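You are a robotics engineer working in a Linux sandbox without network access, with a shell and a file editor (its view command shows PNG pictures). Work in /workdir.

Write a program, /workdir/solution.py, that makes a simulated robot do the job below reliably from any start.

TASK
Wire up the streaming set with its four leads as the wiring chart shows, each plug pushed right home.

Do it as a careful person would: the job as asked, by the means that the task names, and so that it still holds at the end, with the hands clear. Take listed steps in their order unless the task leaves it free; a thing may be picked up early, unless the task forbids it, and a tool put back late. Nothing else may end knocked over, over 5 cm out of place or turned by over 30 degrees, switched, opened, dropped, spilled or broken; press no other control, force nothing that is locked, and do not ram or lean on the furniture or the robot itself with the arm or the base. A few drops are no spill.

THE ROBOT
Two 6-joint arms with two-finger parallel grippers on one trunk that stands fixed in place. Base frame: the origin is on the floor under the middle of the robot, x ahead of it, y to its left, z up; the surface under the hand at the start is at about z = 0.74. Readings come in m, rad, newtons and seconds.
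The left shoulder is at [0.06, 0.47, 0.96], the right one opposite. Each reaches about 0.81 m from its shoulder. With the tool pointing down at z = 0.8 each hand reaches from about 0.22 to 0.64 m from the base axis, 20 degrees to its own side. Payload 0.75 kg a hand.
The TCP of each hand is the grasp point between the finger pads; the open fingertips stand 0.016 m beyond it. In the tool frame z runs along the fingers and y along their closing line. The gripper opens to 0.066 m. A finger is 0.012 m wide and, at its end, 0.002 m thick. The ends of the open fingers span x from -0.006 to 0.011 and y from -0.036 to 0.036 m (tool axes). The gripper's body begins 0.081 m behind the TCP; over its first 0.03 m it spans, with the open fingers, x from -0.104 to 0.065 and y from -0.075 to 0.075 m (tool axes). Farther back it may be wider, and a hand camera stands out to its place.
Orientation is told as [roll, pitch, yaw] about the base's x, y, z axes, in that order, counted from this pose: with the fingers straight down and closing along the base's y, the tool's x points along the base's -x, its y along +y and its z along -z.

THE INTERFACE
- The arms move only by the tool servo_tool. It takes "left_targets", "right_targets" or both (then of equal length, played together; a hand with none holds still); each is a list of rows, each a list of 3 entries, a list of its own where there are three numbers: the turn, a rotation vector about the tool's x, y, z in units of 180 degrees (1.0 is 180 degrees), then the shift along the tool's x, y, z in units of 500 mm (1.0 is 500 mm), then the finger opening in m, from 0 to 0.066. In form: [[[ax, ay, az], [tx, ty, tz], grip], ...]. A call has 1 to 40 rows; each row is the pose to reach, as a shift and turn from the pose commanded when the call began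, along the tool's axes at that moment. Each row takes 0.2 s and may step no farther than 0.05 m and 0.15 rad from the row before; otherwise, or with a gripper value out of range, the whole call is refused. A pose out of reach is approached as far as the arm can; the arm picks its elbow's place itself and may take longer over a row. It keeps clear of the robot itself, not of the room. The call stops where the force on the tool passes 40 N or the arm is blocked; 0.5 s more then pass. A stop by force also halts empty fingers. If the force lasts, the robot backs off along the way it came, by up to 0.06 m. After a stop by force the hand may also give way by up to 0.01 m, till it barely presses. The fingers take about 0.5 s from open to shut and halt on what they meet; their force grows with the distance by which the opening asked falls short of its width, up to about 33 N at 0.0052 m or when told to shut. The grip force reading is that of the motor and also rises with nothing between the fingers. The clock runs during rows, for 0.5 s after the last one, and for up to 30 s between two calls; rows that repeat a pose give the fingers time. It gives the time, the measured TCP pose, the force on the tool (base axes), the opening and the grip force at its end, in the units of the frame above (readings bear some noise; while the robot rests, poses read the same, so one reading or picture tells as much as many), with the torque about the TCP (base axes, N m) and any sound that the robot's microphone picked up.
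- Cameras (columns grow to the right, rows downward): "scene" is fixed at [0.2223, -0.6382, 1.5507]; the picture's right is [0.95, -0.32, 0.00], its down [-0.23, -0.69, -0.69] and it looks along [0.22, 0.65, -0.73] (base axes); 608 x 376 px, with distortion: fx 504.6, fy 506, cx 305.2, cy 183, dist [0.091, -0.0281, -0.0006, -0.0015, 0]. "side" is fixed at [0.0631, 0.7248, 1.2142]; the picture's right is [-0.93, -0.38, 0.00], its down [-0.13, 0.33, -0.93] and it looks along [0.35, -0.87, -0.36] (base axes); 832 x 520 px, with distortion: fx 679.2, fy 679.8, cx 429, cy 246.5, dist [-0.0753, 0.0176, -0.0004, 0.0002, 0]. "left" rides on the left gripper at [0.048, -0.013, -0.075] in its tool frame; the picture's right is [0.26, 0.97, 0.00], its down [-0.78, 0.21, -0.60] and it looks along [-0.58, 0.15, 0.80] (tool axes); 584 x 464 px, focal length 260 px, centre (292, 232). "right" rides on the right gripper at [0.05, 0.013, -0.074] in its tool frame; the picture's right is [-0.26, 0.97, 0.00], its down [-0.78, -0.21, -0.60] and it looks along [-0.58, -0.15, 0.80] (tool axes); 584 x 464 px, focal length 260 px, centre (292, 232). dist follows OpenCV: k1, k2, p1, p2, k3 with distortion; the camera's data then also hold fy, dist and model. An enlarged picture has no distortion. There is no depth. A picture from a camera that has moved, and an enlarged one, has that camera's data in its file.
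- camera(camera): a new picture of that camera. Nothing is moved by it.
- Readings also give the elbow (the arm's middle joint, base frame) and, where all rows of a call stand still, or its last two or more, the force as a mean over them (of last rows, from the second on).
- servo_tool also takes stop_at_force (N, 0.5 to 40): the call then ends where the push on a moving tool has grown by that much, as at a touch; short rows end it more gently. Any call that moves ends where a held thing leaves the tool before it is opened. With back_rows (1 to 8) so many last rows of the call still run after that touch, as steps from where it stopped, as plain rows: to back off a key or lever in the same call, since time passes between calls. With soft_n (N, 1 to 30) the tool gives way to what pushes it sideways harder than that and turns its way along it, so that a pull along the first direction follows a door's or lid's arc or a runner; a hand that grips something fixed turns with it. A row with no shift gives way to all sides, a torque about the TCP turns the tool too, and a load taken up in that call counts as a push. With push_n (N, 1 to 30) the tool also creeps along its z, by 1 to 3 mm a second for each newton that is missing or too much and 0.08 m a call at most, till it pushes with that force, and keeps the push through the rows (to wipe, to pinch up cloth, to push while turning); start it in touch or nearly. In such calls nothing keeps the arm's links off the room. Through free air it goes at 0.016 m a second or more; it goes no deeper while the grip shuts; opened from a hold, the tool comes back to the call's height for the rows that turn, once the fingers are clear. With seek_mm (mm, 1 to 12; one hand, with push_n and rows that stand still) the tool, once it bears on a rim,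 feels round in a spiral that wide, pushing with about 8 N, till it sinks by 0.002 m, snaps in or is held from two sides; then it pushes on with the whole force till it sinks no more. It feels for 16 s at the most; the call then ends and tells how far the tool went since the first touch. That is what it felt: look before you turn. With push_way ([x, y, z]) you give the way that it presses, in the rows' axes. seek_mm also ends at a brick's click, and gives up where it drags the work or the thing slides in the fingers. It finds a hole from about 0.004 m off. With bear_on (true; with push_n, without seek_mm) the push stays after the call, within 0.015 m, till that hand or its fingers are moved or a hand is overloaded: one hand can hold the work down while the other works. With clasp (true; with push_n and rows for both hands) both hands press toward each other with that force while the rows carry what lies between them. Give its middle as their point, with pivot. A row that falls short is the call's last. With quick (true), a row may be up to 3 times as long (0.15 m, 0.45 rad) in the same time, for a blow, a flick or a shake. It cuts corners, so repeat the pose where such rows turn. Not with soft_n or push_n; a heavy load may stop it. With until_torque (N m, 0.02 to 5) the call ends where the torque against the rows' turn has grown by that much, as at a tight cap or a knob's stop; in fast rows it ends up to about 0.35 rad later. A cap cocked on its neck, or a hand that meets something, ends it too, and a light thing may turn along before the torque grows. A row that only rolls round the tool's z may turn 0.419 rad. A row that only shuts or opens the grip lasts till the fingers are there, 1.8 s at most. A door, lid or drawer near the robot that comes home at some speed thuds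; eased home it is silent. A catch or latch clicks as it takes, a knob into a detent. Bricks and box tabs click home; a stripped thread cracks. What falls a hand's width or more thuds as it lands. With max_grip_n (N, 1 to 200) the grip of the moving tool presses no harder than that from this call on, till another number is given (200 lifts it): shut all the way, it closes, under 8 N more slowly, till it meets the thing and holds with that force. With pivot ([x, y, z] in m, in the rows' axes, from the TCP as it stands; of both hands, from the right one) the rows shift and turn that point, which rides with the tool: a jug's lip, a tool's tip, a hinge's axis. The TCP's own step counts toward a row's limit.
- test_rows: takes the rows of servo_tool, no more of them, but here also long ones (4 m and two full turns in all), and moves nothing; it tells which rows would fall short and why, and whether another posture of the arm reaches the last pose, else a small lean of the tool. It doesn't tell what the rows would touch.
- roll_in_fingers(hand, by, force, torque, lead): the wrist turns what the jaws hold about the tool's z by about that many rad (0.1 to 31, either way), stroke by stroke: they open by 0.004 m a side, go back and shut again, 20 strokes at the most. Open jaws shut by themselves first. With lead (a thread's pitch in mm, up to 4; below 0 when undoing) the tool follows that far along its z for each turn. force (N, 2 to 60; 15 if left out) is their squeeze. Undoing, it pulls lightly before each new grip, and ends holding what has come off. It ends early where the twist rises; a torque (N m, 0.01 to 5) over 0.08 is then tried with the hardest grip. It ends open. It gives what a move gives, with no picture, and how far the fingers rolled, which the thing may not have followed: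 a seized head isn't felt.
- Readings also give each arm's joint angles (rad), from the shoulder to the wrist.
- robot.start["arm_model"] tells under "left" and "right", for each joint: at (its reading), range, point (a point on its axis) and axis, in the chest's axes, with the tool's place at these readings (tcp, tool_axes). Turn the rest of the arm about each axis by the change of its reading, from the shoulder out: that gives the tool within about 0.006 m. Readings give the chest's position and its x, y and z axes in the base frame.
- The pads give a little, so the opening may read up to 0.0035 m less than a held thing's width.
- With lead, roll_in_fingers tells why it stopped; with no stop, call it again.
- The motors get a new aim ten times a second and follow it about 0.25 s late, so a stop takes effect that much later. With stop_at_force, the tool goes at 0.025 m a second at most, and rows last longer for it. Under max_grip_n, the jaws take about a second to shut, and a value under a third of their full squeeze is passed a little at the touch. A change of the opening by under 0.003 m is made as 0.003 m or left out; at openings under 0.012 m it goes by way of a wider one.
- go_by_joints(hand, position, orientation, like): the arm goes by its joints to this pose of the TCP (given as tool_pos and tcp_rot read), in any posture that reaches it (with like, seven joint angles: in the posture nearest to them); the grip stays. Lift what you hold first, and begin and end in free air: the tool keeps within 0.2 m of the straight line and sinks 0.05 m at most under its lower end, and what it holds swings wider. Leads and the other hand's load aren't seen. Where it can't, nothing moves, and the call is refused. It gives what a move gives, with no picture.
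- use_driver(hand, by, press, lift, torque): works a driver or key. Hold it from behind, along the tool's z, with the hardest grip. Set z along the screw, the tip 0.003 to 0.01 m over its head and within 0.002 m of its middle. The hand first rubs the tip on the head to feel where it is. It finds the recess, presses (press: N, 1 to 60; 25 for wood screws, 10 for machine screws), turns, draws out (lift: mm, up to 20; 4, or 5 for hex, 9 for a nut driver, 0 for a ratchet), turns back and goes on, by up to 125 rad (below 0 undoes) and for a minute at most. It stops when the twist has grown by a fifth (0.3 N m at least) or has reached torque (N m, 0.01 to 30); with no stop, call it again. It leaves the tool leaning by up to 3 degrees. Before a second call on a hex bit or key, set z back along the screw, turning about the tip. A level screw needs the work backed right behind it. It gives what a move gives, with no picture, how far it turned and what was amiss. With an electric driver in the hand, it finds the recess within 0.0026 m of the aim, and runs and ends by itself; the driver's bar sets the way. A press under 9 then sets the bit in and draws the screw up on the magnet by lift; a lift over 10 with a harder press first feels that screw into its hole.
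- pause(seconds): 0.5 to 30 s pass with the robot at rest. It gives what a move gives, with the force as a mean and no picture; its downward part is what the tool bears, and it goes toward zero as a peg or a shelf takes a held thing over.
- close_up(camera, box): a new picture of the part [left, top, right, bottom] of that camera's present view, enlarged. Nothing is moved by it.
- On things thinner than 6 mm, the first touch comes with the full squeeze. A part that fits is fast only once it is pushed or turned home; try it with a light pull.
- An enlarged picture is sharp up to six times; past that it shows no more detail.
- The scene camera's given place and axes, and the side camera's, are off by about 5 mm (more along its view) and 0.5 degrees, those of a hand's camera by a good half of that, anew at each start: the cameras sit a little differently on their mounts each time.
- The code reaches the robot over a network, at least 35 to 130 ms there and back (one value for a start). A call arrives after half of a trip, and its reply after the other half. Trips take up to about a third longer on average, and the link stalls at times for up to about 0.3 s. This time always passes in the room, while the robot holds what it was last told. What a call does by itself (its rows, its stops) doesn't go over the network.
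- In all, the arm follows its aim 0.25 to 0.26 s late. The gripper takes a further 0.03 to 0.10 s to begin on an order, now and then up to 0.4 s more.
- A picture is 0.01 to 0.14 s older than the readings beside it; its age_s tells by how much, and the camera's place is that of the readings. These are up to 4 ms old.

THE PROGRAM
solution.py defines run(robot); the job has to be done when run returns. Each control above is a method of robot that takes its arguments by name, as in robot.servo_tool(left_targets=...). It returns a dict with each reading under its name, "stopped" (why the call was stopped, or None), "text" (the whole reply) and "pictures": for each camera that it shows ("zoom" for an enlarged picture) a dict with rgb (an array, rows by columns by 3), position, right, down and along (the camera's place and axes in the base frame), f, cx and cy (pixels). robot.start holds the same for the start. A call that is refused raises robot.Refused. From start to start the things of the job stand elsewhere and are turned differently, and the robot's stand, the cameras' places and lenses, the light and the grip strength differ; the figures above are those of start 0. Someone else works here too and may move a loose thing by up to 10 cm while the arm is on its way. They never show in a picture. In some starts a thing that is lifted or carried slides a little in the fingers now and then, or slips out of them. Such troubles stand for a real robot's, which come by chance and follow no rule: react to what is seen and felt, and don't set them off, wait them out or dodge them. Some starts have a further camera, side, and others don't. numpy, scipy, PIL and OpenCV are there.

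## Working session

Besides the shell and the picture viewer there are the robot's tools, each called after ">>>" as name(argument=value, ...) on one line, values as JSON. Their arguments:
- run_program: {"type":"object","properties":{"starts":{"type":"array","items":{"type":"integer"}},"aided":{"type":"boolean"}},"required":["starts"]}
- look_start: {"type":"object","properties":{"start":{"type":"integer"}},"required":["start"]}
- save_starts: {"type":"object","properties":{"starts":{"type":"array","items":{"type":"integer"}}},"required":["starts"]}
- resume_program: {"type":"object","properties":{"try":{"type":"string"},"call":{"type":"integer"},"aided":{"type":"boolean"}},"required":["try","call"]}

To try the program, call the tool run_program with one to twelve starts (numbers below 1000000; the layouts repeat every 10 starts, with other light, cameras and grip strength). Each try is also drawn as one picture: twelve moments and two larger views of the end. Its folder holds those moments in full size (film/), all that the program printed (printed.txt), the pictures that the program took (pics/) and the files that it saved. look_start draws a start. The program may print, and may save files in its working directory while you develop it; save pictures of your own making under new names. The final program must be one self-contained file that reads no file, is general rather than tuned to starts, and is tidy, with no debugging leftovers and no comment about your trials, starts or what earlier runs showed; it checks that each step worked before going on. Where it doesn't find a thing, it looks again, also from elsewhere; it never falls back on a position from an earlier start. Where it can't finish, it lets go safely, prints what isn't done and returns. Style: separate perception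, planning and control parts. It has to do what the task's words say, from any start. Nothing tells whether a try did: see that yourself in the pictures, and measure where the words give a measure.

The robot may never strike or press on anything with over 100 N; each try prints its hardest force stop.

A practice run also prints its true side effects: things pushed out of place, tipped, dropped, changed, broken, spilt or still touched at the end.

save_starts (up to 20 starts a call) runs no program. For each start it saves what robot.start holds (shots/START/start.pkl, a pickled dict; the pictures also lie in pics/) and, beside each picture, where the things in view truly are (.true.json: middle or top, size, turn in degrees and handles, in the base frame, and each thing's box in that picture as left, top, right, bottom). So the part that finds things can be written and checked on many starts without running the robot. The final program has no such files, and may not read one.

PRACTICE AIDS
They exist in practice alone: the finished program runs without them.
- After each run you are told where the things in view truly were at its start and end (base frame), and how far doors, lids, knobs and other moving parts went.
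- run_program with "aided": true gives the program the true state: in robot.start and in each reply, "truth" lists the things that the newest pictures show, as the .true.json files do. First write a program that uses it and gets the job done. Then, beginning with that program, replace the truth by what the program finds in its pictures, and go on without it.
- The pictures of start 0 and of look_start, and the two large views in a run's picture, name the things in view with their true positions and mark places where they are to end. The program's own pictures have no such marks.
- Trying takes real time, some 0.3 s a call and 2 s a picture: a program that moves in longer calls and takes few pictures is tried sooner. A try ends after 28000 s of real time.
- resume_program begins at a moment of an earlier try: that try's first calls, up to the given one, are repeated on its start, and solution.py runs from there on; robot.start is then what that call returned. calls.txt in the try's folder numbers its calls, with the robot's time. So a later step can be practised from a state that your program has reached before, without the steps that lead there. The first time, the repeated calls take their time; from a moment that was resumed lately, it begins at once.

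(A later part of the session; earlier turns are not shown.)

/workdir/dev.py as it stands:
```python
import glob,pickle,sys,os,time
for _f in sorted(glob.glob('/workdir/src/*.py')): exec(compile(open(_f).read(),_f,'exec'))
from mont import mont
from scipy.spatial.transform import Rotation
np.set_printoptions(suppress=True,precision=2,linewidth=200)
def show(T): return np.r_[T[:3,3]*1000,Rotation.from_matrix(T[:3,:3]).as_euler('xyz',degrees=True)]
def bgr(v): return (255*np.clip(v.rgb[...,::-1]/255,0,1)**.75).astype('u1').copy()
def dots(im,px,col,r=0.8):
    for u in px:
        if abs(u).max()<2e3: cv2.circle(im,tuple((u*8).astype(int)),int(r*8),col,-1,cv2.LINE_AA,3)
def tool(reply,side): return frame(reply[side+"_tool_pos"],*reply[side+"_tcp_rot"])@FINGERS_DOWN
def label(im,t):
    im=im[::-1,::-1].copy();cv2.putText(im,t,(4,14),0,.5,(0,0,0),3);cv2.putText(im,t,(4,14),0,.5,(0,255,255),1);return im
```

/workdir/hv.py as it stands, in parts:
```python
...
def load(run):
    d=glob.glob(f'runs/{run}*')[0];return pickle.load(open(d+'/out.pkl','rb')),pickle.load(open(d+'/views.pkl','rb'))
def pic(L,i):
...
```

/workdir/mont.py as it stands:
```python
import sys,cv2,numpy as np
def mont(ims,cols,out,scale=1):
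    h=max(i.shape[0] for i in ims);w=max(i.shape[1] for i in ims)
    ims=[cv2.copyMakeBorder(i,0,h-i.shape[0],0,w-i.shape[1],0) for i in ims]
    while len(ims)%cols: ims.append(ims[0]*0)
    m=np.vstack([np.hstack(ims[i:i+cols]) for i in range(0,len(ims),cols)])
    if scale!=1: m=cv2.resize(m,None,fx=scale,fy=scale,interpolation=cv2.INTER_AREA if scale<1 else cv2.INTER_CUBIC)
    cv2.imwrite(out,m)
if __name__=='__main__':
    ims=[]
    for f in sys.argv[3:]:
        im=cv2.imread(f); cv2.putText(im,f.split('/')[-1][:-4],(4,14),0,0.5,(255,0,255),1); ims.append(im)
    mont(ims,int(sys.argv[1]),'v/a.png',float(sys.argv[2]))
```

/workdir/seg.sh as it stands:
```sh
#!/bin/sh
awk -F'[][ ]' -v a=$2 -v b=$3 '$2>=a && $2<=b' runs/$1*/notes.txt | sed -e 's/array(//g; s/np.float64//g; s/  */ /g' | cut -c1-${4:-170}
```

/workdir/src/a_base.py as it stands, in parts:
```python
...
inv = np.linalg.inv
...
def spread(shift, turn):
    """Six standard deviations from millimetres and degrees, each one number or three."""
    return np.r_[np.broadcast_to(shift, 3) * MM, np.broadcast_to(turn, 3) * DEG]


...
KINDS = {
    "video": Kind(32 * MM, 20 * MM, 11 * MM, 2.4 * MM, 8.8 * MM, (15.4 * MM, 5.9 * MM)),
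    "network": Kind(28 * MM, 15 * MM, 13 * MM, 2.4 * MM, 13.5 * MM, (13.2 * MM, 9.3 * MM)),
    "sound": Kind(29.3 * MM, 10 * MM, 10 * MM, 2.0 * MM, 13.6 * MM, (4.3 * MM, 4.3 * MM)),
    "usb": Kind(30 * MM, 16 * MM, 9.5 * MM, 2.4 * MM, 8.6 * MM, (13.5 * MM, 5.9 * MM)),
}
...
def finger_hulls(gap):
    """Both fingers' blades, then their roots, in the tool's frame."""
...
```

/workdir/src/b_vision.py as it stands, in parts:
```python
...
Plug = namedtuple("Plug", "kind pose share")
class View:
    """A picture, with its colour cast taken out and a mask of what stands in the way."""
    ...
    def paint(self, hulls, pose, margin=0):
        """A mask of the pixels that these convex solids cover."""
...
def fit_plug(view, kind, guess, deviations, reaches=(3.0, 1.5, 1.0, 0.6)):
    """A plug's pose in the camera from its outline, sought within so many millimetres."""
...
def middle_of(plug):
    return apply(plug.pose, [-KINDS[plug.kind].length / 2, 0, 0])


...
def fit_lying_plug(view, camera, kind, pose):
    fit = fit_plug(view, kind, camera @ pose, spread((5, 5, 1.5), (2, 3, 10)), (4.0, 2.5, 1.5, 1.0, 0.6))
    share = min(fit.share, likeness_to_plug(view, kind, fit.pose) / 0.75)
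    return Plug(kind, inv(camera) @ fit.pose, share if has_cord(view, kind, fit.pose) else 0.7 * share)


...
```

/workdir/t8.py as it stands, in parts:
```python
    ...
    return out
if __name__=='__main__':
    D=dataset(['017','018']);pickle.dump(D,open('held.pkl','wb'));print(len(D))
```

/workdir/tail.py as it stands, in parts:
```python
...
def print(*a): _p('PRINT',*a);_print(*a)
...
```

```bash
cd /workdir; python jobs.py 023; ls shots; python - <<'E'
import json,glob
for s in (8,18):
    f=glob.glob(f'shots/{s}/pics/*scene.true.json')+glob.glob(f'shots/{s}/*scene.true.json')
    d=json.load(open(f[0]))
    print(s,[ (t.get('name'),t.get('middle'),t.get('turn_deg',t.get('turn'))) for t in (d if isinstance(d,list) else d.get('things',d)) if 'sound' in str(t)])
E
```

```text
023_start130 18:u(-97,-204,-20)R22/27>coUSB 57:s(-60,-88,11)R22/27>coLINE again 130:s(-87,-47,32)R22/27>caSOUND 168:u(-65,-153,-28)R22/27>caUSB out5 179:!the fingers did not get round the usb pl 181:n(-44,55,-13)L21/27>csNET 222:v(-100,134,5)L23/27>caIN 227:v(-100,134,5)L23/27>caIN 266:v(-104,191,4)L23/27>csVIDEO 304:u(-37,-142,-1)R53/27>MOVE[-60,-135] 323:u(-58,-123,14)R22/27>caUSB 361:n(-54,-4,-13)R22/32>coNET 405:NONE 405:NONE 430:NONE 430:NONE
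023_start131 18:s(-88,-73,36)R19/17>caSOUND 56:u(-67,-213,23)R18/12>caUSB 90:u(-46,-264,22)R18/12>coUSB 127:n(-109,98,6)R21/27>csNET 165:s(-46,-119,-3)R19/17>coLINE 205:n(-102,40,7)R21/27>coNET 246:v(-101,147,15)R23/27>caIN 285:v(-115,202,15)L23/27>csVIDEO 323:NONE 323:NONE 348:NONE 348:NONE
023_start132 20:s(-107,-50,4)R22/27>caSOUND 58:u(-109,-167,7)R22/27>caUSB 97:u(-101,-222,8)R22/27>coUSB 135:s(-87,-119,-19)R22/27>coLINE 175:n(-91,35,-16)L21/27>MOVE[-136,-2] 193:n(-75,88,-17)L21/27>csNET 233:v(-62,225,-4)L22/22>caIN 271:v(-57,280,-5)L21/17>csVIDEO 310:n(-142,-8,-28)R21/27>coNET 313:n(-120,-40,-69)R19/17>coNET 315:n(-120,-41,-69)R17/12>coNET 320:n(-121,-40,-69)L21/27>MOVE[-87,-126] out27 338:n(-99,-129,-43)R21/27>coNET 376:NONE 376:NONE 401:NONE 401:NONE
023_start133 18:s(-84,-50,-4)R22/27>caSOUND 58:u(-54,-226,-25)R22/27>coUSB 94:s(-84,-108,-8)R22/27>coLINE again 159:n(-83,3,-6)R21/27>coNET 205:u(-78,-278,-25)R22/27>caUSB 242:n(-85,57,3)L21/27>csNET 282:v(-87,111,2)L23/27>caIN out33 318:v(-90,166,2)L23/27>csVIDEO 356:NONE 356:NONE 381:NONE 381:NONE
023_start134 18:s(-53,-52,-2)R22/27>caSOUND again 83:u(-87,-200,-21)R22/27>coUSB 121:s(-69,-98,11)R22/27>coLINE 123:s(-43,-106,2)R22/27>coLINE again 185:u(-59,-155,-37)R22/27>caUSB 187:u(-22,-151,-16)R53/27>MOVE[-60,-137] out10 204:u(-59,-124,4)R22/27>caUSB 241:n(-90,-14,2)R21/27>coNET 283:n(-93,41,2)L21/27>csNET 320:v(-108,194,-19)L22/22>caIN 357:v(-89,246,-19)L21/17>csVIDEO 394:NONE 394:NONE 419:NONE 419:NONE
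023_start135 18:s(-95,-95,26)R22/27>caSOUND 57:u(-87,-228,17)R20/17>caUSB 93:s(-66,-146,-17)R22/27>coLINE 137:u(-67,-278,-36)R22/27>coUSB 175:n(-82,49,11)R21/27>coNET 223:n(-90,99,46)L21/27>csNET 264:v(-46,198,16)L23/27>caIN 302:v(-59,252,14)L23/27>csVIDEO 340:NONE 340:NONE 365:NONE 365:NONE
023_start136 18:s(-70,-50,7)R22/27>caSOUND 58:u(-118,-171,-27)R22/27>caUSB 103:u(-146,-218,-31)R22/27>coUSB 142:s(-46,-112,-1)R22/27>coLINE again 210:n(-97,6,-5)R21/27>coNET 248:n(-92,62,-4)L21/27>csNET 291:v(-84,188,6)L23/27>caIN 328:v(-90,243,6)L23/27>csVIDEO 367:NONE 367:NONE 392:NONE 392:NONE
023_start137 18:s(-74,-60,21)R22/27>caSOUND 59:u(-82,-213,17)R20/17>coUSB 96:s(-49,-112,2)R22/27>coLINE again 166:u(-64,-266,-1)R22/27>caUSB 203:n(-105,26,32)R21/27>coNET 248:n(-136,73,32)L21/27>csNET 291:v(-75,177,-5)L23/27>caIN 329:v(-70,230,-7)L23/27>csVIDEO 366:NONE 366:NONE 391:NONE 391:NONE
023_start138 20:u(-74,-175,-12)R22/27>caUSB 55:u(-84,-231,-10)R22/27>coUSB 93:s(-132,-72,-46)R22/27>coLINE out33 again 158:s(-95,-41,-9)R22/27>caSOUND 160:s(-118,-32,67)R22/27>caSOUND 201:n(-66,71,12)R21/27>coNET 251:n(-79,122,12)L21/27>csNET out9 292:v(-69,164,0)L23/27>caIN 330:v(-69,219,-1)L23/27>csVIDEO 370:NONE 370:NONE 395:NONE 395:NONE
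023_start139 18:s(-80,-35,-9)R22/27>caSOUND again 80:u(-63,-232,-27)R22/27>coUSB 117:s(-88,-93,-10)R22/27>coLINE 119:s(-76,-103,-11)R22/27>coLINE again 189:u(-88,-283,-26)R22/27>caUSB 227:n(-74,27,-7)R21/27>coNET 270:n(-74,71,-12)L21/27>csNET 273:v(-56,126,46)L23/27>caIN 311:v(-67,178,36)L23/27>csVIDEO 315:v(-79,163,41)L23/27>csVIDEO 352:n(-70,85,44)L22/32>csNET 393:NONE 393:NONE 418:NONE 418:NONE
0
1
10
11
12
13
14
15
16
17
18
19
2
3
4
5
6
7
8
9
8 [('sound lead', None, None), ('sound plug', None, None), ('sound plug', None, None)]
18 [('sound lead', None, None), ('sound plug', None, None), ('sound plug', None, None)]
```

View /workdir/runs/023_start138/film.png

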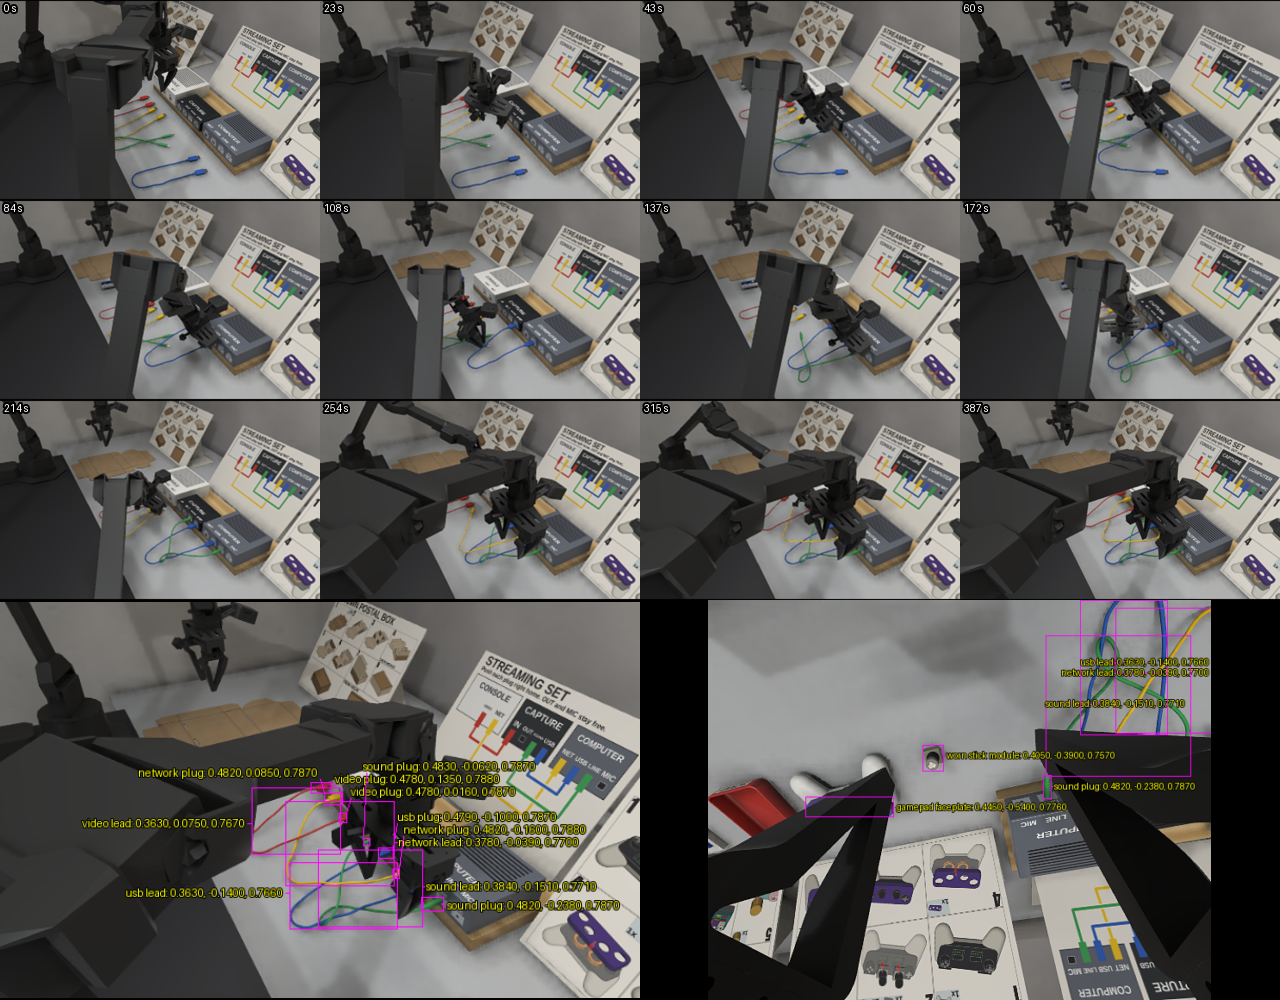

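```bash
cd /workdir; python jobs.py 022_start126 | cut -c1-2500; cat pv.py; cat cv.py; python - <<'E'
import json,glob
for s in (8,18):
    f=glob.glob(f'shots/{s}/pics/*scene.true.json')+glob.glob(f'shots/{s}/*scene.true.json')
    d=json.load(open(f[0]))
    print(s,[t for t in (d if isinstance(d,list) else d.get('things',d)) if 'sound' in str(t)])
E
```

```text
022_start126 20:s(-70,-50,6)R22/27>caSOUND 31:DROP 34:!the sound plug is not between the finger 39:n(-92,62,-3)L21/27>csNET 80:v(-84,188,6)L23/27>caIN 91:DROP 94:!the video plug is not between the finger 99:v(-72,135,-5)L23/27>csVIDEO 143:u(-118,-172,-28)R22/27>coUSB 155:DROP 158:!the usb plug is not between the fingers. 163:u(-73,-182,-30)R22/27>caUSB 201:u(-143,-222,-19)R22/27>coUSB 205:s(-69,-48,2)R22/27>caSOUND 250:u(-132,-235,-43)R22/27>coUSB 290:s(-59,-106,3)R22/27>coLINE 292:s(-41,-113,1)R22/27>coLINE 303:DROP 306:!the sound plug is not between the finger 370:n(-94,4,-23)R21/27>coNET 416:s(-36,-163,-15)R54/32>MOVE[-60,-227] 438:v(-88,244,21)L23/27>caIN 475:NONE 475:NONE 482:s(-37,-163,-16)R56/40>MOVE[-60,-227] 486:s(-36,-163,-15)R56/40>MOVE[-60,-227] 490:s(-30,-164,-15)R64/32>MOVE[-60,-227] 494:s(-31,-164,-16)R63/27>MOVE[-60,-227] 498:s(-33,-164,-16)R56/40>MOVE[-60,-227] 502:s(-31,-164,-16)R63/27>MOVE[-60,-227] 506:s(-36,-163,-15)R56/40>MOVE[-60,-227] 510:s(-35,-163,-15)R54/32>MOVE[-60,-227] 514:s(-36,-163,-15)R54/32>MOVE[-60,-227] 518:s(-36,-163,-15)R54/32>MOVE[-60,-227] 522:s(-37,-163,-15)R54/32>MOVE[-60,-227] 526:s(-30,-164,-15)R66/40>MOVE[-60,-227] 530:s(-31,-165,-16)R64/32>MOVE[-60,-227] 534:s(-37,-163,-15)R54/32>MOVE[-60,-227] 538:s(-35,-163,-15)R63/27>MOVE[-60,-227] 542:s(-36,-163,-15)R54/32>MOVE[-60,-227] 546:s(-31,-164,-16)R64/32>MOVE[-60,-227] 550:s(-35,-164,-15)R63/27>MOVE[-60,-227] 554:s(-36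,-163,-15)R56/40>MOVE[-60,-227] 558:s(-36,-163,-15)R56/40>MOVE[-60,-227] 562:s(-31,-164,-16)R66/40>MOVE[-60,-227] 566:s(-37,-163,-15)R56/40>MOVE[-60,-227] 568:s(-48,-169,-26)R53/27>MOVE[-61,-228] 574:s(-31,-164,-16)R66/40>MOVE[-60,-227] 578:s(-35,-163,-15)R61/22>MOVE[-60,-227] 582:s(-37,-163,-15)R56/40>MOVE[-60,-227] 584:s(-48,-169,-26)R53/27>MOVE[-61,-228] 588:s(-37,-163,-15)R56/40>MOVE[-60,-227] 592:s(-36,-163,-15)R61/22>MOVE[-60,-227] 596:s(-30,-164,-16)R64/32>MOVE[-60,-227] 600:s(-35,-163,-15)R64/32>MOVE[-60,-227] 604:s(-35,-163,-15)R64/32>MOVE[-60,-227] 608:s(-37,-163,-15)R63/27>MOVE[-60,-227] 612:s(-30,-165,-15)R64/32>MOVE[-60,-227] 616:s(-37,-163,-15)R63/27>MOVE[-60,-227] 620:s(-36,-163,-15)R63/27>MOVE[-60,-227] 624:s(-36,-163,-15)R63/27>MOVE[-60,-227] 628:s(-30,-165,-15)R63/27>MOVE[-60,-227] 632:s(-37,-162,-15)R63/27>MOVE[-60,-227] 636:s(-37,-163,-15)R61/22>MOVE[-60,-227] 640:s(-37,-163,-16)R61/22>MOVE[-60,-227] 644:s(-36,-163,-15)R61/22>MOVE[-60,-227] 646:s(-48,-169,-26)R54/32>MOVE[-61,-228] 652:s(-37,-163,-15)R61/22>MOVE[-60,-227] 654:s(-48,
from dev import *
# pv.py RUN cols scale call...
d=glob.glob(f'runs/{sys.argv[1]}*')[0];L=pickle.load(open(d+'/out.pkl','rb'));ims=[]
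for c in map(int,sys.argv[4:]):
    for k,p in L[c][2]['pictures'].items():
        im=cv2.imdecode(p['rgb'],1)[...,::-1];im=(255*(im/255.)**.7).astype('u1');ims.append(label(im,f'{c} {k}'))
mont(ims,int(sys.argv[2]),'v/a.png',float(sys.argv[3]))
from dev import *
# cv.py RUN call... : the two survey views with the cord points and the map of them
d=glob.glob(f'runs/{sys.argv[1]}*')[0];L=pickle.load(open(d+'/out.pkl','rb'));C=pickle.load(open(d+'/cords.pkl','rb'));ims=[]
for call,kind,pose,c,cams in C:
    if call not in map(int,sys.argv[2:]): continue
    idx=[i for i in range(call,0,-1) if L[i][0]=='camera'][:2][::-1]
    for i,cam in zip(idx,cams):
        p=list(L[i][2]['pictures'].values())[0];v=View({**p,'rgb':cv2.imdecode(p['rgb'],1)});im=bgr(v)
        if len(c): dots(im,v.project(apply(cam,c[::3])),(255,0,255),.4)
        ims.append(label(im,f'{i}'))
    m=np.full((464,464,3),255,'u1');o=middle_of(Plug(kind,pose,1));f=lambda P:np.c_[232-(P[:,1]-o[1])*2400,232-(P[:,0]-o[0])*2400]
    for P,u in sorted(zip(c.tolist(),f(c).tolist()),key=lambda a:a[0][2]): cv2.circle(m,(int(u[0]),int(u[1])),3,(int(255*(0.008-P[2])/.055),0,int(255*(P[2]+.047)/.055)),-1)
    for h in HULLS[kind]: cv2.polylines(m,[cv2.convexHull(f(apply(pose,h)).astype('i4'))],True,(0,160,0),2)
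    ims.append(m)
mont(ims,3,'v/a.png',.7)
8 [{'name': 'sound lead', 'centre': [0.276, -0.034, 0.745], 'corners': [[0.196, -0.025, 0.742], [0.348, -0.081, 0.745], [0.377, -0.061, 0.745], [0.215, 0.013, 0.746]], 'top_z': 0.748, 'box': [193, 243, 295, 269]}, {'name': 'sound plug', 'centre': [0.401, -0.065, 0.745], 'size': [0.01, 0.01, 0.052], 'yaw': 82.0, 'tilt': 90, 'foot_top_z': [0.739, 0.75], 'box': [295, 250, 322, 258]}, {'name': 'sound plug', 'centre': [0.364, -0.098, 0.746], 'size': [0.01, 0.01, 0.052], 'yaw': 44.0, 'tilt': 92, 'foot_top_z': [0.739, 0.752], 'box': [282, 264, 308, 276]}]
18 [{'name': 'sound lead', 'centre': [0.276, -0.034, 0.745], 'corners': [[0.196, -0.025, 0.742], [0.348, -0.081, 0.745], [0.377, -0.061, 0.745], [0.215, 0.013, 0.746]], 'top_z': 0.748, 'box': [198, 238, 300, 266]}, {'name': 'sound plug', 'centre': [0.401, -0.065, 0.745], 'size': [0.01, 0.01, 0.052], 'yaw': 82.0, 'tilt': 90, 'foot_top_z': [0.739, 0.75], 'box': [300, 245, 327, 252]}, {'name': 'sound plug', 'centre': [0.364, -0.098, 0.746], 'size': [0.01, 0.01, 0.052], 'yaw': 44.0, 'tilt': 92, 'foot_top_z': [0.739, 0.752], 'box': [287, 260, 313, 272]}]
```

```bash
cd /workdir; ./seg.sh 022_start126 303 440 150 | grep -v ' go ' | grep -v nudge | grep -v 'locate' | grep -v held | cut -c1-170 | tail -90; ./seg.sh 022_start126 482 490 170; cat dev.py
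```

```text
[313 321s] loose n(-93,4,-24|0.68) v(-91,243,9|0.19)
[316 326s] plugs v(-90,242,11|1.00) n(-93,2,-22|0.96)
[316 326s] loose v(-90,242,11|1.00) n(-93,2,-22|0.96)
[318 328s] plugs v(-90,243,10|1.00) n(-93,3,-24|0.95)
[318 328s] loose v(-90,243,10|1.00) n(-93,3,-24|0.95)
[320 330s] plugs n(-92,4,-24|0.70)
[320 330s] loose v(-90,243,10|0.90) n(-92,4,-24|0.70)
[322 332s] plugs v(-90,243,11|1.00)
[322 332s] loose v(-90,243,11|1.00) n(-92,4,-24|0.63)
[324 334s] plugs 
[324 334s] loose v(-90,243,11|0.90) n(-92,4,-24|0.57)
[327 337s] plugs 
[327 337s] loose v(-90,243,11|0.81) n(-92,4,-24|0.51)
[329 339s] plugs 
[329 339s] loose v(-90,243,11|0.73) n(-92,4,-24|0.46)
[331 341s] plugs n(-92,3,-23|0.96)
[331 341s] loose n(-92,3,-23|0.96) v(-90,243,11|0.66)
[333 343s] plugs n(-91,3,-23|0.96)
[333 343s] loose n(-91,3,-23|0.96) v(-90,243,11|0.59)
[335 345s] plugs n(-91,5,-24|1.00)
[335 345s] loose n(-91,5,-24|1.00) v(-90,243,11|0.53)
[337 346s] plugs 
[337 346s] loose n(-91,5,-24|0.90) v(-90,243,11|0.48)
[339 348s] plugs 
[339 348s] loose n(-91,5,-24|0.81) v(-90,243,11|0.43)
[342 352s] plugs v(-90,242,11|0.99)
[342 352s] loose v(-90,242,11|0.99) n(-91,5,-24|0.73)
[344 354s] plugs v(-90,243,10|1.00)
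[344 354s] loose v(-90,243,10|1.00) n(-91,5,-24|0.66)
[346 356s] plugs v(-90,244,10|1.00) n(-91,1,-23|0.85)
[346 356s] loose v(-90,244,10|1.00) n(-91,1,-23|0.85)
[348 358s] plugs n(-91,4,-23|1.00)
[348 358s] loose n(-91,4,-23|1.00) v(-90,244,10|0.90)
[350 360s] plugs n(-90,3,-23|0.95)
[350 360s] loose n(-90,3,-23|0.95) v(-90,244,10|0.81)
[352 362s] plugs v(-89,243,11|1.00)
[352 362s] loose v(-89,243,11|1.00) n(-90,3,-23|0.86)
[355 367s] plugs 
[355 367s] loose v(-89,243,11|0.90) n(-90,3,-23|0.77)
[357 369s] plugs n(-90,4,-24|0.87)
[357 369s] loose n(-90,4,-24|0.87) v(-89,243,11|0.81)
[359 371s] plugs n(-93,3,-23|0.98)
[359 371s] loose n(-93,3,-23|0.98)
[361 374s] plugs n(-93,6,-24|1.00)
[361 374s] loose n(-93,6,-24|1.00)
[363 376s] plugs 
[363 376s] loose n(-93,6,-24|0.90)
[366 380s] plugs v(-90,241,11|1.00)
[366 380s] loose v(-90,241,11|1.00) n(-93,6,-24|0.81)
[368 382s] plugs v(-91,242,11|1.00) n(-94,3,-23|1.00)
[368 382s] loose v(-91,242,11|1.00) n(-94,3,-23|1.00)
[370 384s] plugs v(-91,244,10|1.00) n(-94,4,-23|0.93)
[370 384s] loose v(-91,244,10|1.00) n(-94,4,-23|0.93)
[370 384s] JOB ('computer NET', 'right', [-21.3, -27. ]), 29, 'n(-94,4,-23|0.93)') cpu 0.0
[373 391s] plugs n(-94,4,-23|0.96)
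[373 391s] loose n(-94,4,-23|0.96) v(-91,244,10|0.90)
[375 393s] plugs n(-91,2,-23|0.97)
[375 393s] loose n(-91,2,-23|0.97) v(-91,244,10|0.81)
[376 393s] cords 9005
[380 398s] grip 0.0 0.0142 25.7 [-99.3 7.1 -29.4 0.3 -27. -23.6]
[381 400s] ENTER computer NET
[391 411s] PRESS [-0.1 0.1 -0.3]
[408 423s] >> ['heard: snap']
[408 423s] PRESSED True True
[410 426s] grip 0.0259 0.0257 0.0 [ -19.8 -136. 11.6 -0.6 -25.2 0.4]
[414 428s] STANDOFF computer NET -0.7 0.94 [ 0.7 0.1 -0.3 0. 1.9 -0.2]
[416 430s] plugs s(-36,-163,-15|0.88)
[416 430s] loose s(-36,-163,-15|0.88) v(-91,244,10|0.73)
[416 430s] JOB (('MOVE', [ -60.5, -226.9, -41.8, 0. , 0. , -7.4])), 'right', [-53.8, -32. ]), 12, 's(-36,-163,-15|0.88)') cpu 0.3
[418 433s] plugs 
[418 433s] loose v(-91,244,10|0.66)
[420 435s] plugs 
[420 435s] loose v(-91,244,10|0.59)
[422 437s] plugs 
[422 437s] loose v(-91,244,10|0.53)
[425 442s] plugs v(-88,244,21|1.00)
[425 442s] loose v(-88,244,21|1.00)
[427 444s] plugs v(-88,245,21|1.00)
[427 444s] loose v(-88,245,21|1.00)
[429 446s] plugs 
[429 446s] loose v(-88,245,21|0.90)
[431 448s] plugs v(-88,244,21|1.00)
[431 448s] loose v(-88,244,21|1.00)
[433 450s] plugs 
[433 450s] loose v(-88,244,21|0.90)
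[436 453s] plugs 
[436 453s] loose v(-88,244,21|0.81)
[438 456s] plugs s(-28,-173,161|0.88)
[438 456s] loose s(-28,-173,161|0.88) v(-88,244,21|0.73)
[438 456s] JOB ('capture IN', 'left', [-23.3, -27. ]), 34, 'v(-88,244,21|0.73)') cpu 0.1
[482 502s] locate True (1.0, 71) [-0. -0. -0.2 -0. 0. 0. ]
[482 502s] plugs s(-37,-163,-16|0.88)
[482 502s] loose s(-37,-163,-16|0.88)
[482 502s] JOB (('MOVE', [ -60.5, -227. , -41.8, 0. , 0. , -7.8])), 'right', [-55.6, -40. ]), 19, 's(-37,-163,-16|0.88)') cpu 0.3
[483 505s] go right [ -17.3 -162.7 65. 0. -5. -7.8] err [-1.1 -0.4 -0.6 -0.1 0.4 -0.2] F [-5.8, -4.3, 1.0] q [1.38, 1.1]
[484 505s] locate True (0.97, 62) [ 0.1 0.2 0.3 0.1 -0.1 0. ]
[484 505s] plugs 
[484 505s] loose 
[485 507s] go right [-130. -178.2 160. 0.2 0.6 -0.2] err [-0.1 0.5 1.9 -0.1 -0.3 -0. ] F [4.6, 3.8, -0.8] q [1.66, 1.27]
[486 507s] locate True (0.99, 71) [ 0. -0.1 -0.3 -0. 0.1 -0. ]
[486 507s] plugs s(-36,-163,-15|0.88)
[486 507s] loose s(-36,-163,-15|0.88)
[486 507s] JOB (('MOVE', [ -60.5, -226.9, -41.8, 0. , 0. , -7.6])), 'right', [-55.6, -40. ]), 19, 's(-36,-163,-15|0.88)') cpu 0.3
[487 509s] go right [ -16.3 -163. 65. -0. -5. -7.6] err [-0.1 -0.5 -2.7 -0.3 0.4 0.2] F [-6.2, -4.0, 1.0] q [1.37, 1.1]
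[488 509s] locate True (0.97, 69) [-0.2 0.2 0.2 0. -0.1 0.1]
[488 509s] plugs 
[488 509s] loose 
[489 512s] go right [-130. -178.2 160. 0.2 0.6 -0.2] err [-0.4 -0.7 2.3 0.3 -0.5 -0.2] F [5.1, 4.6, 0.6] q [1.67, 1.26]
[490 512s] locate True (1.0, 70) [ 0.1 -0.1 -0.3 -0. 0.1 -0. ]
[490 512s] plugs s(-30,-164,-15|0.85)
[490 512s] loose s(-30,-164,-15|0.85)
[490 512s] JOB (('MOVE', [ -60.5, -227. , -41.8, 0. , 0. , -7.7])), 'right', [-63.8, -32. ]), 19, 's(-30,-164,-15|0.85)') cpu 0.3
import glob,pickle,sys,os,time
for _f in sorted(glob.glob('/workdir/src/*.py')): exec(compile(open(_f).read(),_f,'exec'))
from mont import mont
from scipy.spatial.transform import Rotation
np.set_printoptions(suppress=True,precision=2,linewidth=200)
def show(T): return np.r_[T[:3,3]*1000,Rotation.from_matrix(T[:3,:3]).as_euler('xyz',degrees=True)]
def bgr(v): return (255*np.clip(v.rgb[...,::-1]/255,0,1)**.75).astype('u1').copy()
def dots(im,px,col,r=0.8):
    for u in px:
        if abs(u).max()<2e3: cv2.circle(im,tuple((u*8).astype(int)),int(r*8),col,-1,cv2.LINE_AA,3)
def tool(reply,side): return frame(reply[side+"_tool_pos"],*reply[side+"_tcp_rot"])@FINGERS_DOWN
def label(im,t):
    im=im[::-1,::-1].copy();cv2.putText(im,t,(4,14),0,.5,(0,0,0),3);cv2.putText(im,t,(4,14),0,.5,(0,255,255),1);return im
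```

```bash
cd /workdir; python pv.py 022_start126 3 0.85 416 418 438 482 484 486
```

```text
(no output)
```

View /workdir/v/a.png

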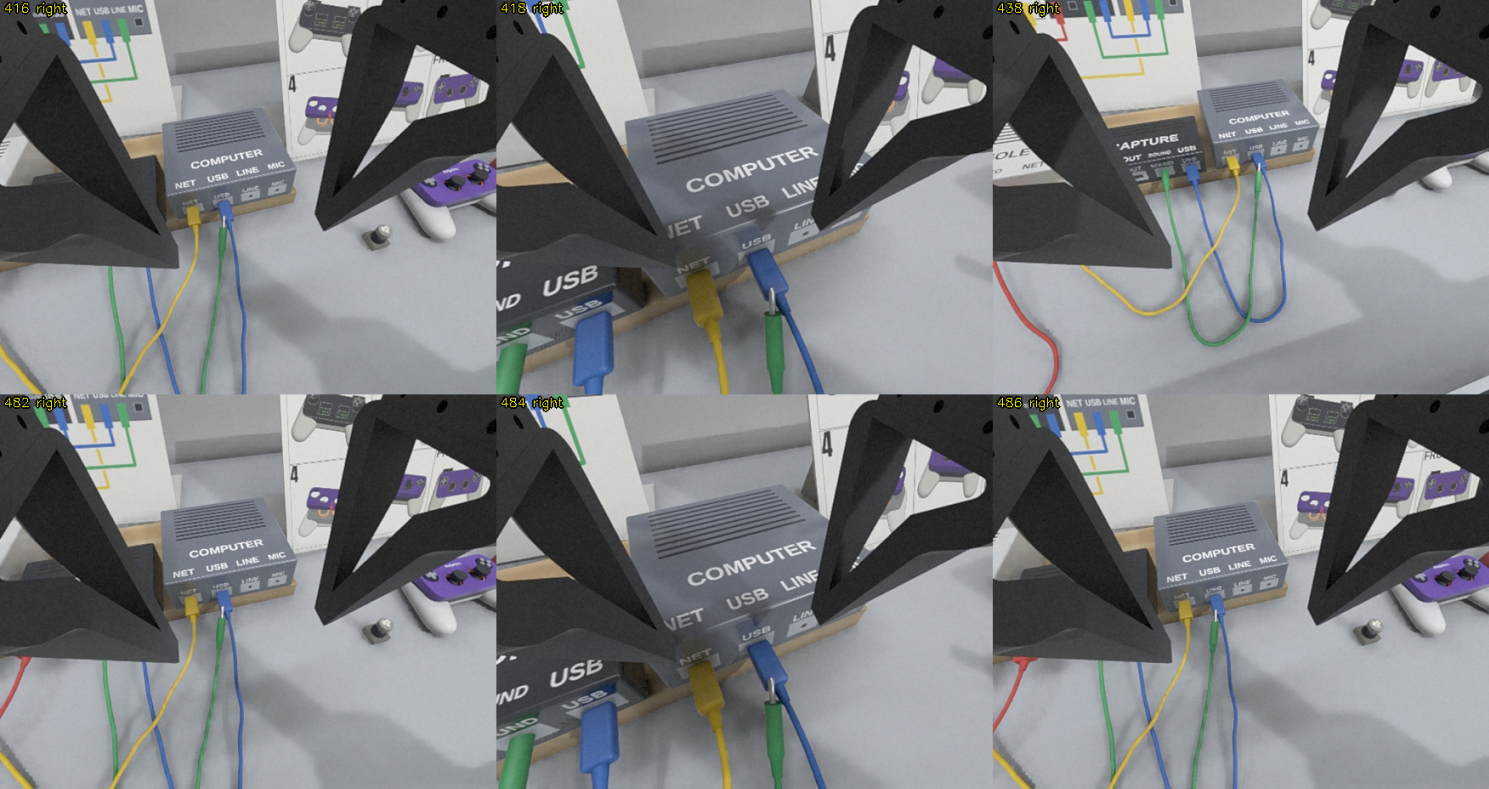

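```bash
cd /workdir; cat > t12.py <<'E'
from dev import *
# single zoom view, loose priors: how good are height and pitch of plugs that are known to lie flat?
def load(d):
    L=pickle.load(open(d+'/out.pkl','rb'));C=pickle.load(open(d+'/cords.pkl','rb'));V=pickle.load(open(d+'/views.pkl','rb'))
    hands={}
    for call,kind,cam,mount,held,gap,cast,s in V:
        hands[L[call][1]['camera']]=(mount,cast)
    return L,C,hands
def view_at(L,hands,i,gap=0.066):
    side=L[i][1]['camera'];p=list(L[i][2]['pictures'].values())[0];mount,cast=hands[side]
    v=View({**p,'rgb':cv2.imdecode(p['rgb'],1)},cast);v.hidden=v.paint(finger_hulls(gap),mount,4);return v
if __name__=='__main__':
    rows=[]
    for d in sorted(glob.glob('runs/023*')):
        L,C,hands=load(d)
        for call,kind,pose,c,cams in C:
            v=view_at(L,hands,call);cam=cams[1]
            a=fit_lying_plug(v,cam,kind,pose)
            f=fit_plug(v,kind,cam@pose,spread((10,10,10),(2,15,10)),(4,2.5,1.5,1,.6))
            P=Plug(kind,inv(cam)@f.pose,f.share)
            dz=(middle_of(P)-middle_of(Plug(kind,pose,1)))*1e3;e=show(P.pose)
            rows.append((list(KINDS).index(kind),a.share,f.share,*dz,e[3],e[4],(middle_of(a)-middle_of(Plug(kind,pose,1)))[2]*1e3,show(a.pose)[4]))
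            if abs(dz[2])>3 or abs(e[4])>5 or a.share<.85: print(d[5:],call,kind,np.array(rows[-1][1:]))
    rows=np.array(rows)
    for k,n in enumerate(KINDS): r=rows[rows[:,0]==k];print(n,len(r),r.mean(0)[1:],r.std(0)[1:])
E
time python t12.py
```

```text
023_start132 344 network [ 0.97  0.99 -0.2   0.23  0.94 -1.22  9.25  0.14  8.07]
023_start134 289 network [ 0.84  0.83  0.17  0.07 -2.06  1.58 -2.8  -1.34 -1.57]
023_start138 165 sound [ 1.    1.   -0.09 -0.15  0.39  0.31  5.5   0.08  4.95]
023_start138 206 network [ 0.93  0.92  0.97  0.02 -3.62 -2.18 -5.42 -2.13 -2.37]
023_start139 357 network [ 0.79  0.74  0.45  0.54 -1.43  0.33  2.27 -0.58  3.  ]
video 21 [ 1.    1.   -0.04 -0.05 -0.86  0.44 -0.21 -0.81 -0.15] [0.   0.   0.05 0.05 0.32 0.25 0.23 0.29 0.2 ]
network 23 [ 0.97  0.97 -0.01  0.04 -1.25 -0.01 -1.31 -0.94 -0.78] [0.06 0.06 0.29 0.22 0.99 0.91 2.66 0.64 2.16]
sound 20 [ 1.    1.    0.05  0.02 -1.3   0.56 -0.12 -1.07  0.17] [0.   0.01 0.08 0.07 0.67 0.23 1.52 0.5  1.25]
usb 23 [ 0.99  0.99  0.05  0.07 -1.32 -0.55 -0.66 -1.13 -0.45] [0.01 0.02 0.16 0.11 0.72 0.36 0.71 0.56 0.57]
real	0m3.596s
user	0m3.172s
sys	0m0.390s
```

```bash
cd /workdir; cat restore.py; cat t7.py; cat t11.py | head -40
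```

```text
def _restore(robot,call):
    snaps=_pk.load(open('/workdir/state11.pkl','rb'))[1];s=snaps[call]
    st=dict(robot.start);L=_pk.load(open('/workdir/runs/011_start0/out.pkl','rb'))
    first=dict(L[0][2]);first['pictures']={k:{**p,'rgb':cv2.imdecode(p['rgb'],1)} for k,p in first['pictures'].items()}
    robot.start=first
    w=Wiring(robot);h=w.hands[s['side']=='right'];c=h.calibration
    h.mount=s['mount'];c.values=s['values'];c.cov=s['cov'];c.sightings=s['sightings'];c.remainder=s['remainder']
    h.arm.grip=0.0;h.arm.read(robot.pause(seconds=0.5));h.arm.lead=s['aim']-h.arm.joints
    return w,h,s['kind'],s['held']
from dev import *
import types
L=pickle.load(open('runs/011_start0/out.pkl','rb'));snaps=pickle.load(open('state11.pkl','rb'))[1]
first=dict(L[0][2]);first['pictures']={k:{**p,'rgb':cv2.imdecode(p['rgb'],1)} for k,p in first['pictures'].items()}
lay={0:"v(-106,187,5) v(-101,131,5) n(-43,52,-14) n(-57,-3,-14) s(-87,-49,6) s(-59,-90,11) u(-71,-156,-18) u(-99,-204,-20)",
1:"v(-116,199,15) v(-101,145,15) n(-108,95,6) n(-102,39,6) s(-87,-72,37) s(-53,-117,37) u(-68,-214,22) u(-47,-266,22)",
2:"v(-59,278,-4) v(-63,222,-4) n(-76,85,-16) n(-91,31,-16) s(-105,-52,3) s(-101,-108,3) u(-110,-167,7) u(-103,-223,7)",
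3:"v(-92,163,3) v(-89,107,3) n(-87,54,3) n(-84,0,-6) s(-82,-52,-4) s(-84,-108,-8) u(-57,-224,-25) u(-80,-275,-25)",
4:"v(-91,244,-19) v(-109,191,-19) n(-93,39,3) n(-90,-17,3) s(-52,-54,-2) s(-78,-96,8) u(-87,-147,-25) u(-88,-201,-21)",
5:"v(-61,248,15) v(-47,194,15) n(-92,100,11) n(-81,45,11) s(-95,-95,26) s(-71,-145,26) u(-88,-229,16) u(-73,-283,16)",
6:"v(-91,240,7) v(-85,185,7) n(-92,59,-4) n(-96,3,-4) s(-68,-51,7) s(-57,-107,9) u(-119,-172,-27) u(-147,-218,-31)",
7:"v(-72,227,-6) v(-78,171,-6) n(-136,70,33) n(-105,23,33) s(-73,-60,21) s(-53,-113,21) u(-83,-212,16) u(-67,-266,16)",
8:"v(-71,215,0) v(-71,159,0) n(-80,118,12) n(-68,63,11) s(-94,-43,-8) s(-131,-76,-46) u(-75,-176,-11) u(-86,-230,-11)",
9:"v(-54,181,15) v(-63,130,20) n(-75,68,-11) n(-74,25,-6) s(-78,-38,-10) s(-87,-94,-10) u(-64,-231,-27) u(-90,-281,-27)"}
K={k[0]:k for k in KINDS}
for n,t in lay.items():
    w=Wiring(types.SimpleNamespace(start=first))
    for h in w.hands: h.calibration.values[:3]=(-.005,{1:-.122,2:.028}.get(n,-.022),-.003)
    w.bench.loose=[Plug(K[e[0]],lying(K[e[0]],*(np.array(eval(e[1:]))*[MM,MM,DEG])),1) for e in t.split()]
    out=[];t0=time.time()
    for _ in range(12):
        if not w.bench.empty: break
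        j=plan_job(w.hands,w.bench)
        if j is None: out.append('NONE');break
        w.bench.loose=[p for p in w.bench.loose if p is not j.plug]
        o=overlook(j.grasp.hand,j.plug);out.append('NOVIEW' if o is None else f'[{(o[0,3]-middle_of(j.plug)[0])*1e3:.0f},{-show(o@FINGERS_DOWN)[4]:.0f}]')
        for h in w.hands: h.active=h is j.grasp.hand
        tag=f"{j.plug.kind[0]}{middle_of(j.plug)[1]*1e3:.0f}>{j.grasp.hand.arm.side[0].upper()}{-show(j.grasp.pose@FINGERS_DOWN)[4]:.0f}>"
        if j.place is None: w.bench.stand_offs[j.socket]=0;out.append(tag+f"{j.socket.y*1e3:.0f}")
        else: w.bench.loose.append(j.plug._replace(pose=j.place));out.append(tag+f"MOVE{show(j.place)[[0,1,5]].round()}")
    print(n,' '.join(out),f'{time.time()-t0:.1f}s')
from t9 import *
G=find_held_plug.__globals__
def rings(*st): return np.vstack([np.c_[np.full(24,x),r*circle(24)] for x,r in st])
def cost(kind,x):
    S=[d for d in D if d['views'][0][0][1]==kind]
    if kind=='sound':
        L,bev,bx,r0,r1,fr=x
        G['HULLS']['sound']=(rings((0,(5-fr)*MM),(-fr*.3*MM,(5-fr*.3)*MM),(-fr*MM,5*MM),(-(L-bx)*MM,5*MM),(-(L-bx*.3)*MM,(5-bev*.3)*MM),(-L*MM,(5-bev)*MM)),rings((-L*MM,r0*MM),(-(L+10)*MM,r1*MM)))
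    else:
        L,H,R,r0,r1=x;k=G['KINDS'][kind];G['KINDS'][kind]=k._replace(length=L*MM,height=H*MM,radius=R*MM)
        G['HULLS'][kind]=(G['plug_hulls'](kind)[0],rings((-L*MM,r0*MM),(-(L+10)*MM,r1*MM)))
    e=[];dep=[]
    for d in S:
        for (v,p),view in list(zip(d['views'],d['V']))[1:]:
            pose=v[3]@v[4]
            for _ in range(2): pose=fit_plug(view,kind,pose,spread((3,1,3),(2,8,2)),(1,.6)).pose
            pts,px,out,n=match_plug_outline(view,kind,pose,5)
            r=((view.project(apply(pose,pts))-px)*out).sum(1);e.append(np.mean(np.log1p((r/.7)**2)))
        tip=[KINDS[kind].tongue,0,0];dep.append((np.linalg.norm(apply(pose,tip))-np.linalg.norm(apply(v[3]@d['prior'],tip)))*1e3)
    return np.mean(e),np.array(dep)
for kind,x,st in (('sound',[29.5,2,2,3.9,2.7,.01],(.4,.4,.4,.08,.08,.4)),('usb',[30,9.5,2.4,3.9,2.7],(.4,.2,.2,.08,.08)),('video',[32,11,2.4,3.9,2.7],(.4,.2,.2,.08,.08)),('network',[28,13,2.4,3.9,2.7],(.4,.2,.2,.08,.08))):
  x=np.array(x,float);best,bd=cost(kind,x);print(kind,x,round(best,3),bd.round(1))
  for step in (1,1,.5,.5):
    for i,s in enumerate(st):
      for sg in (1,-1):
        while True:
          y=x.copy();y[i]+=sg*s*step
          if y[i]<0: break
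          c,dep=cost(kind,y)
          if c<best-1e-3: best,x,bd=c,y,dep
          else: break
  print('   ',x,round(best,3),bd.round(1))
```

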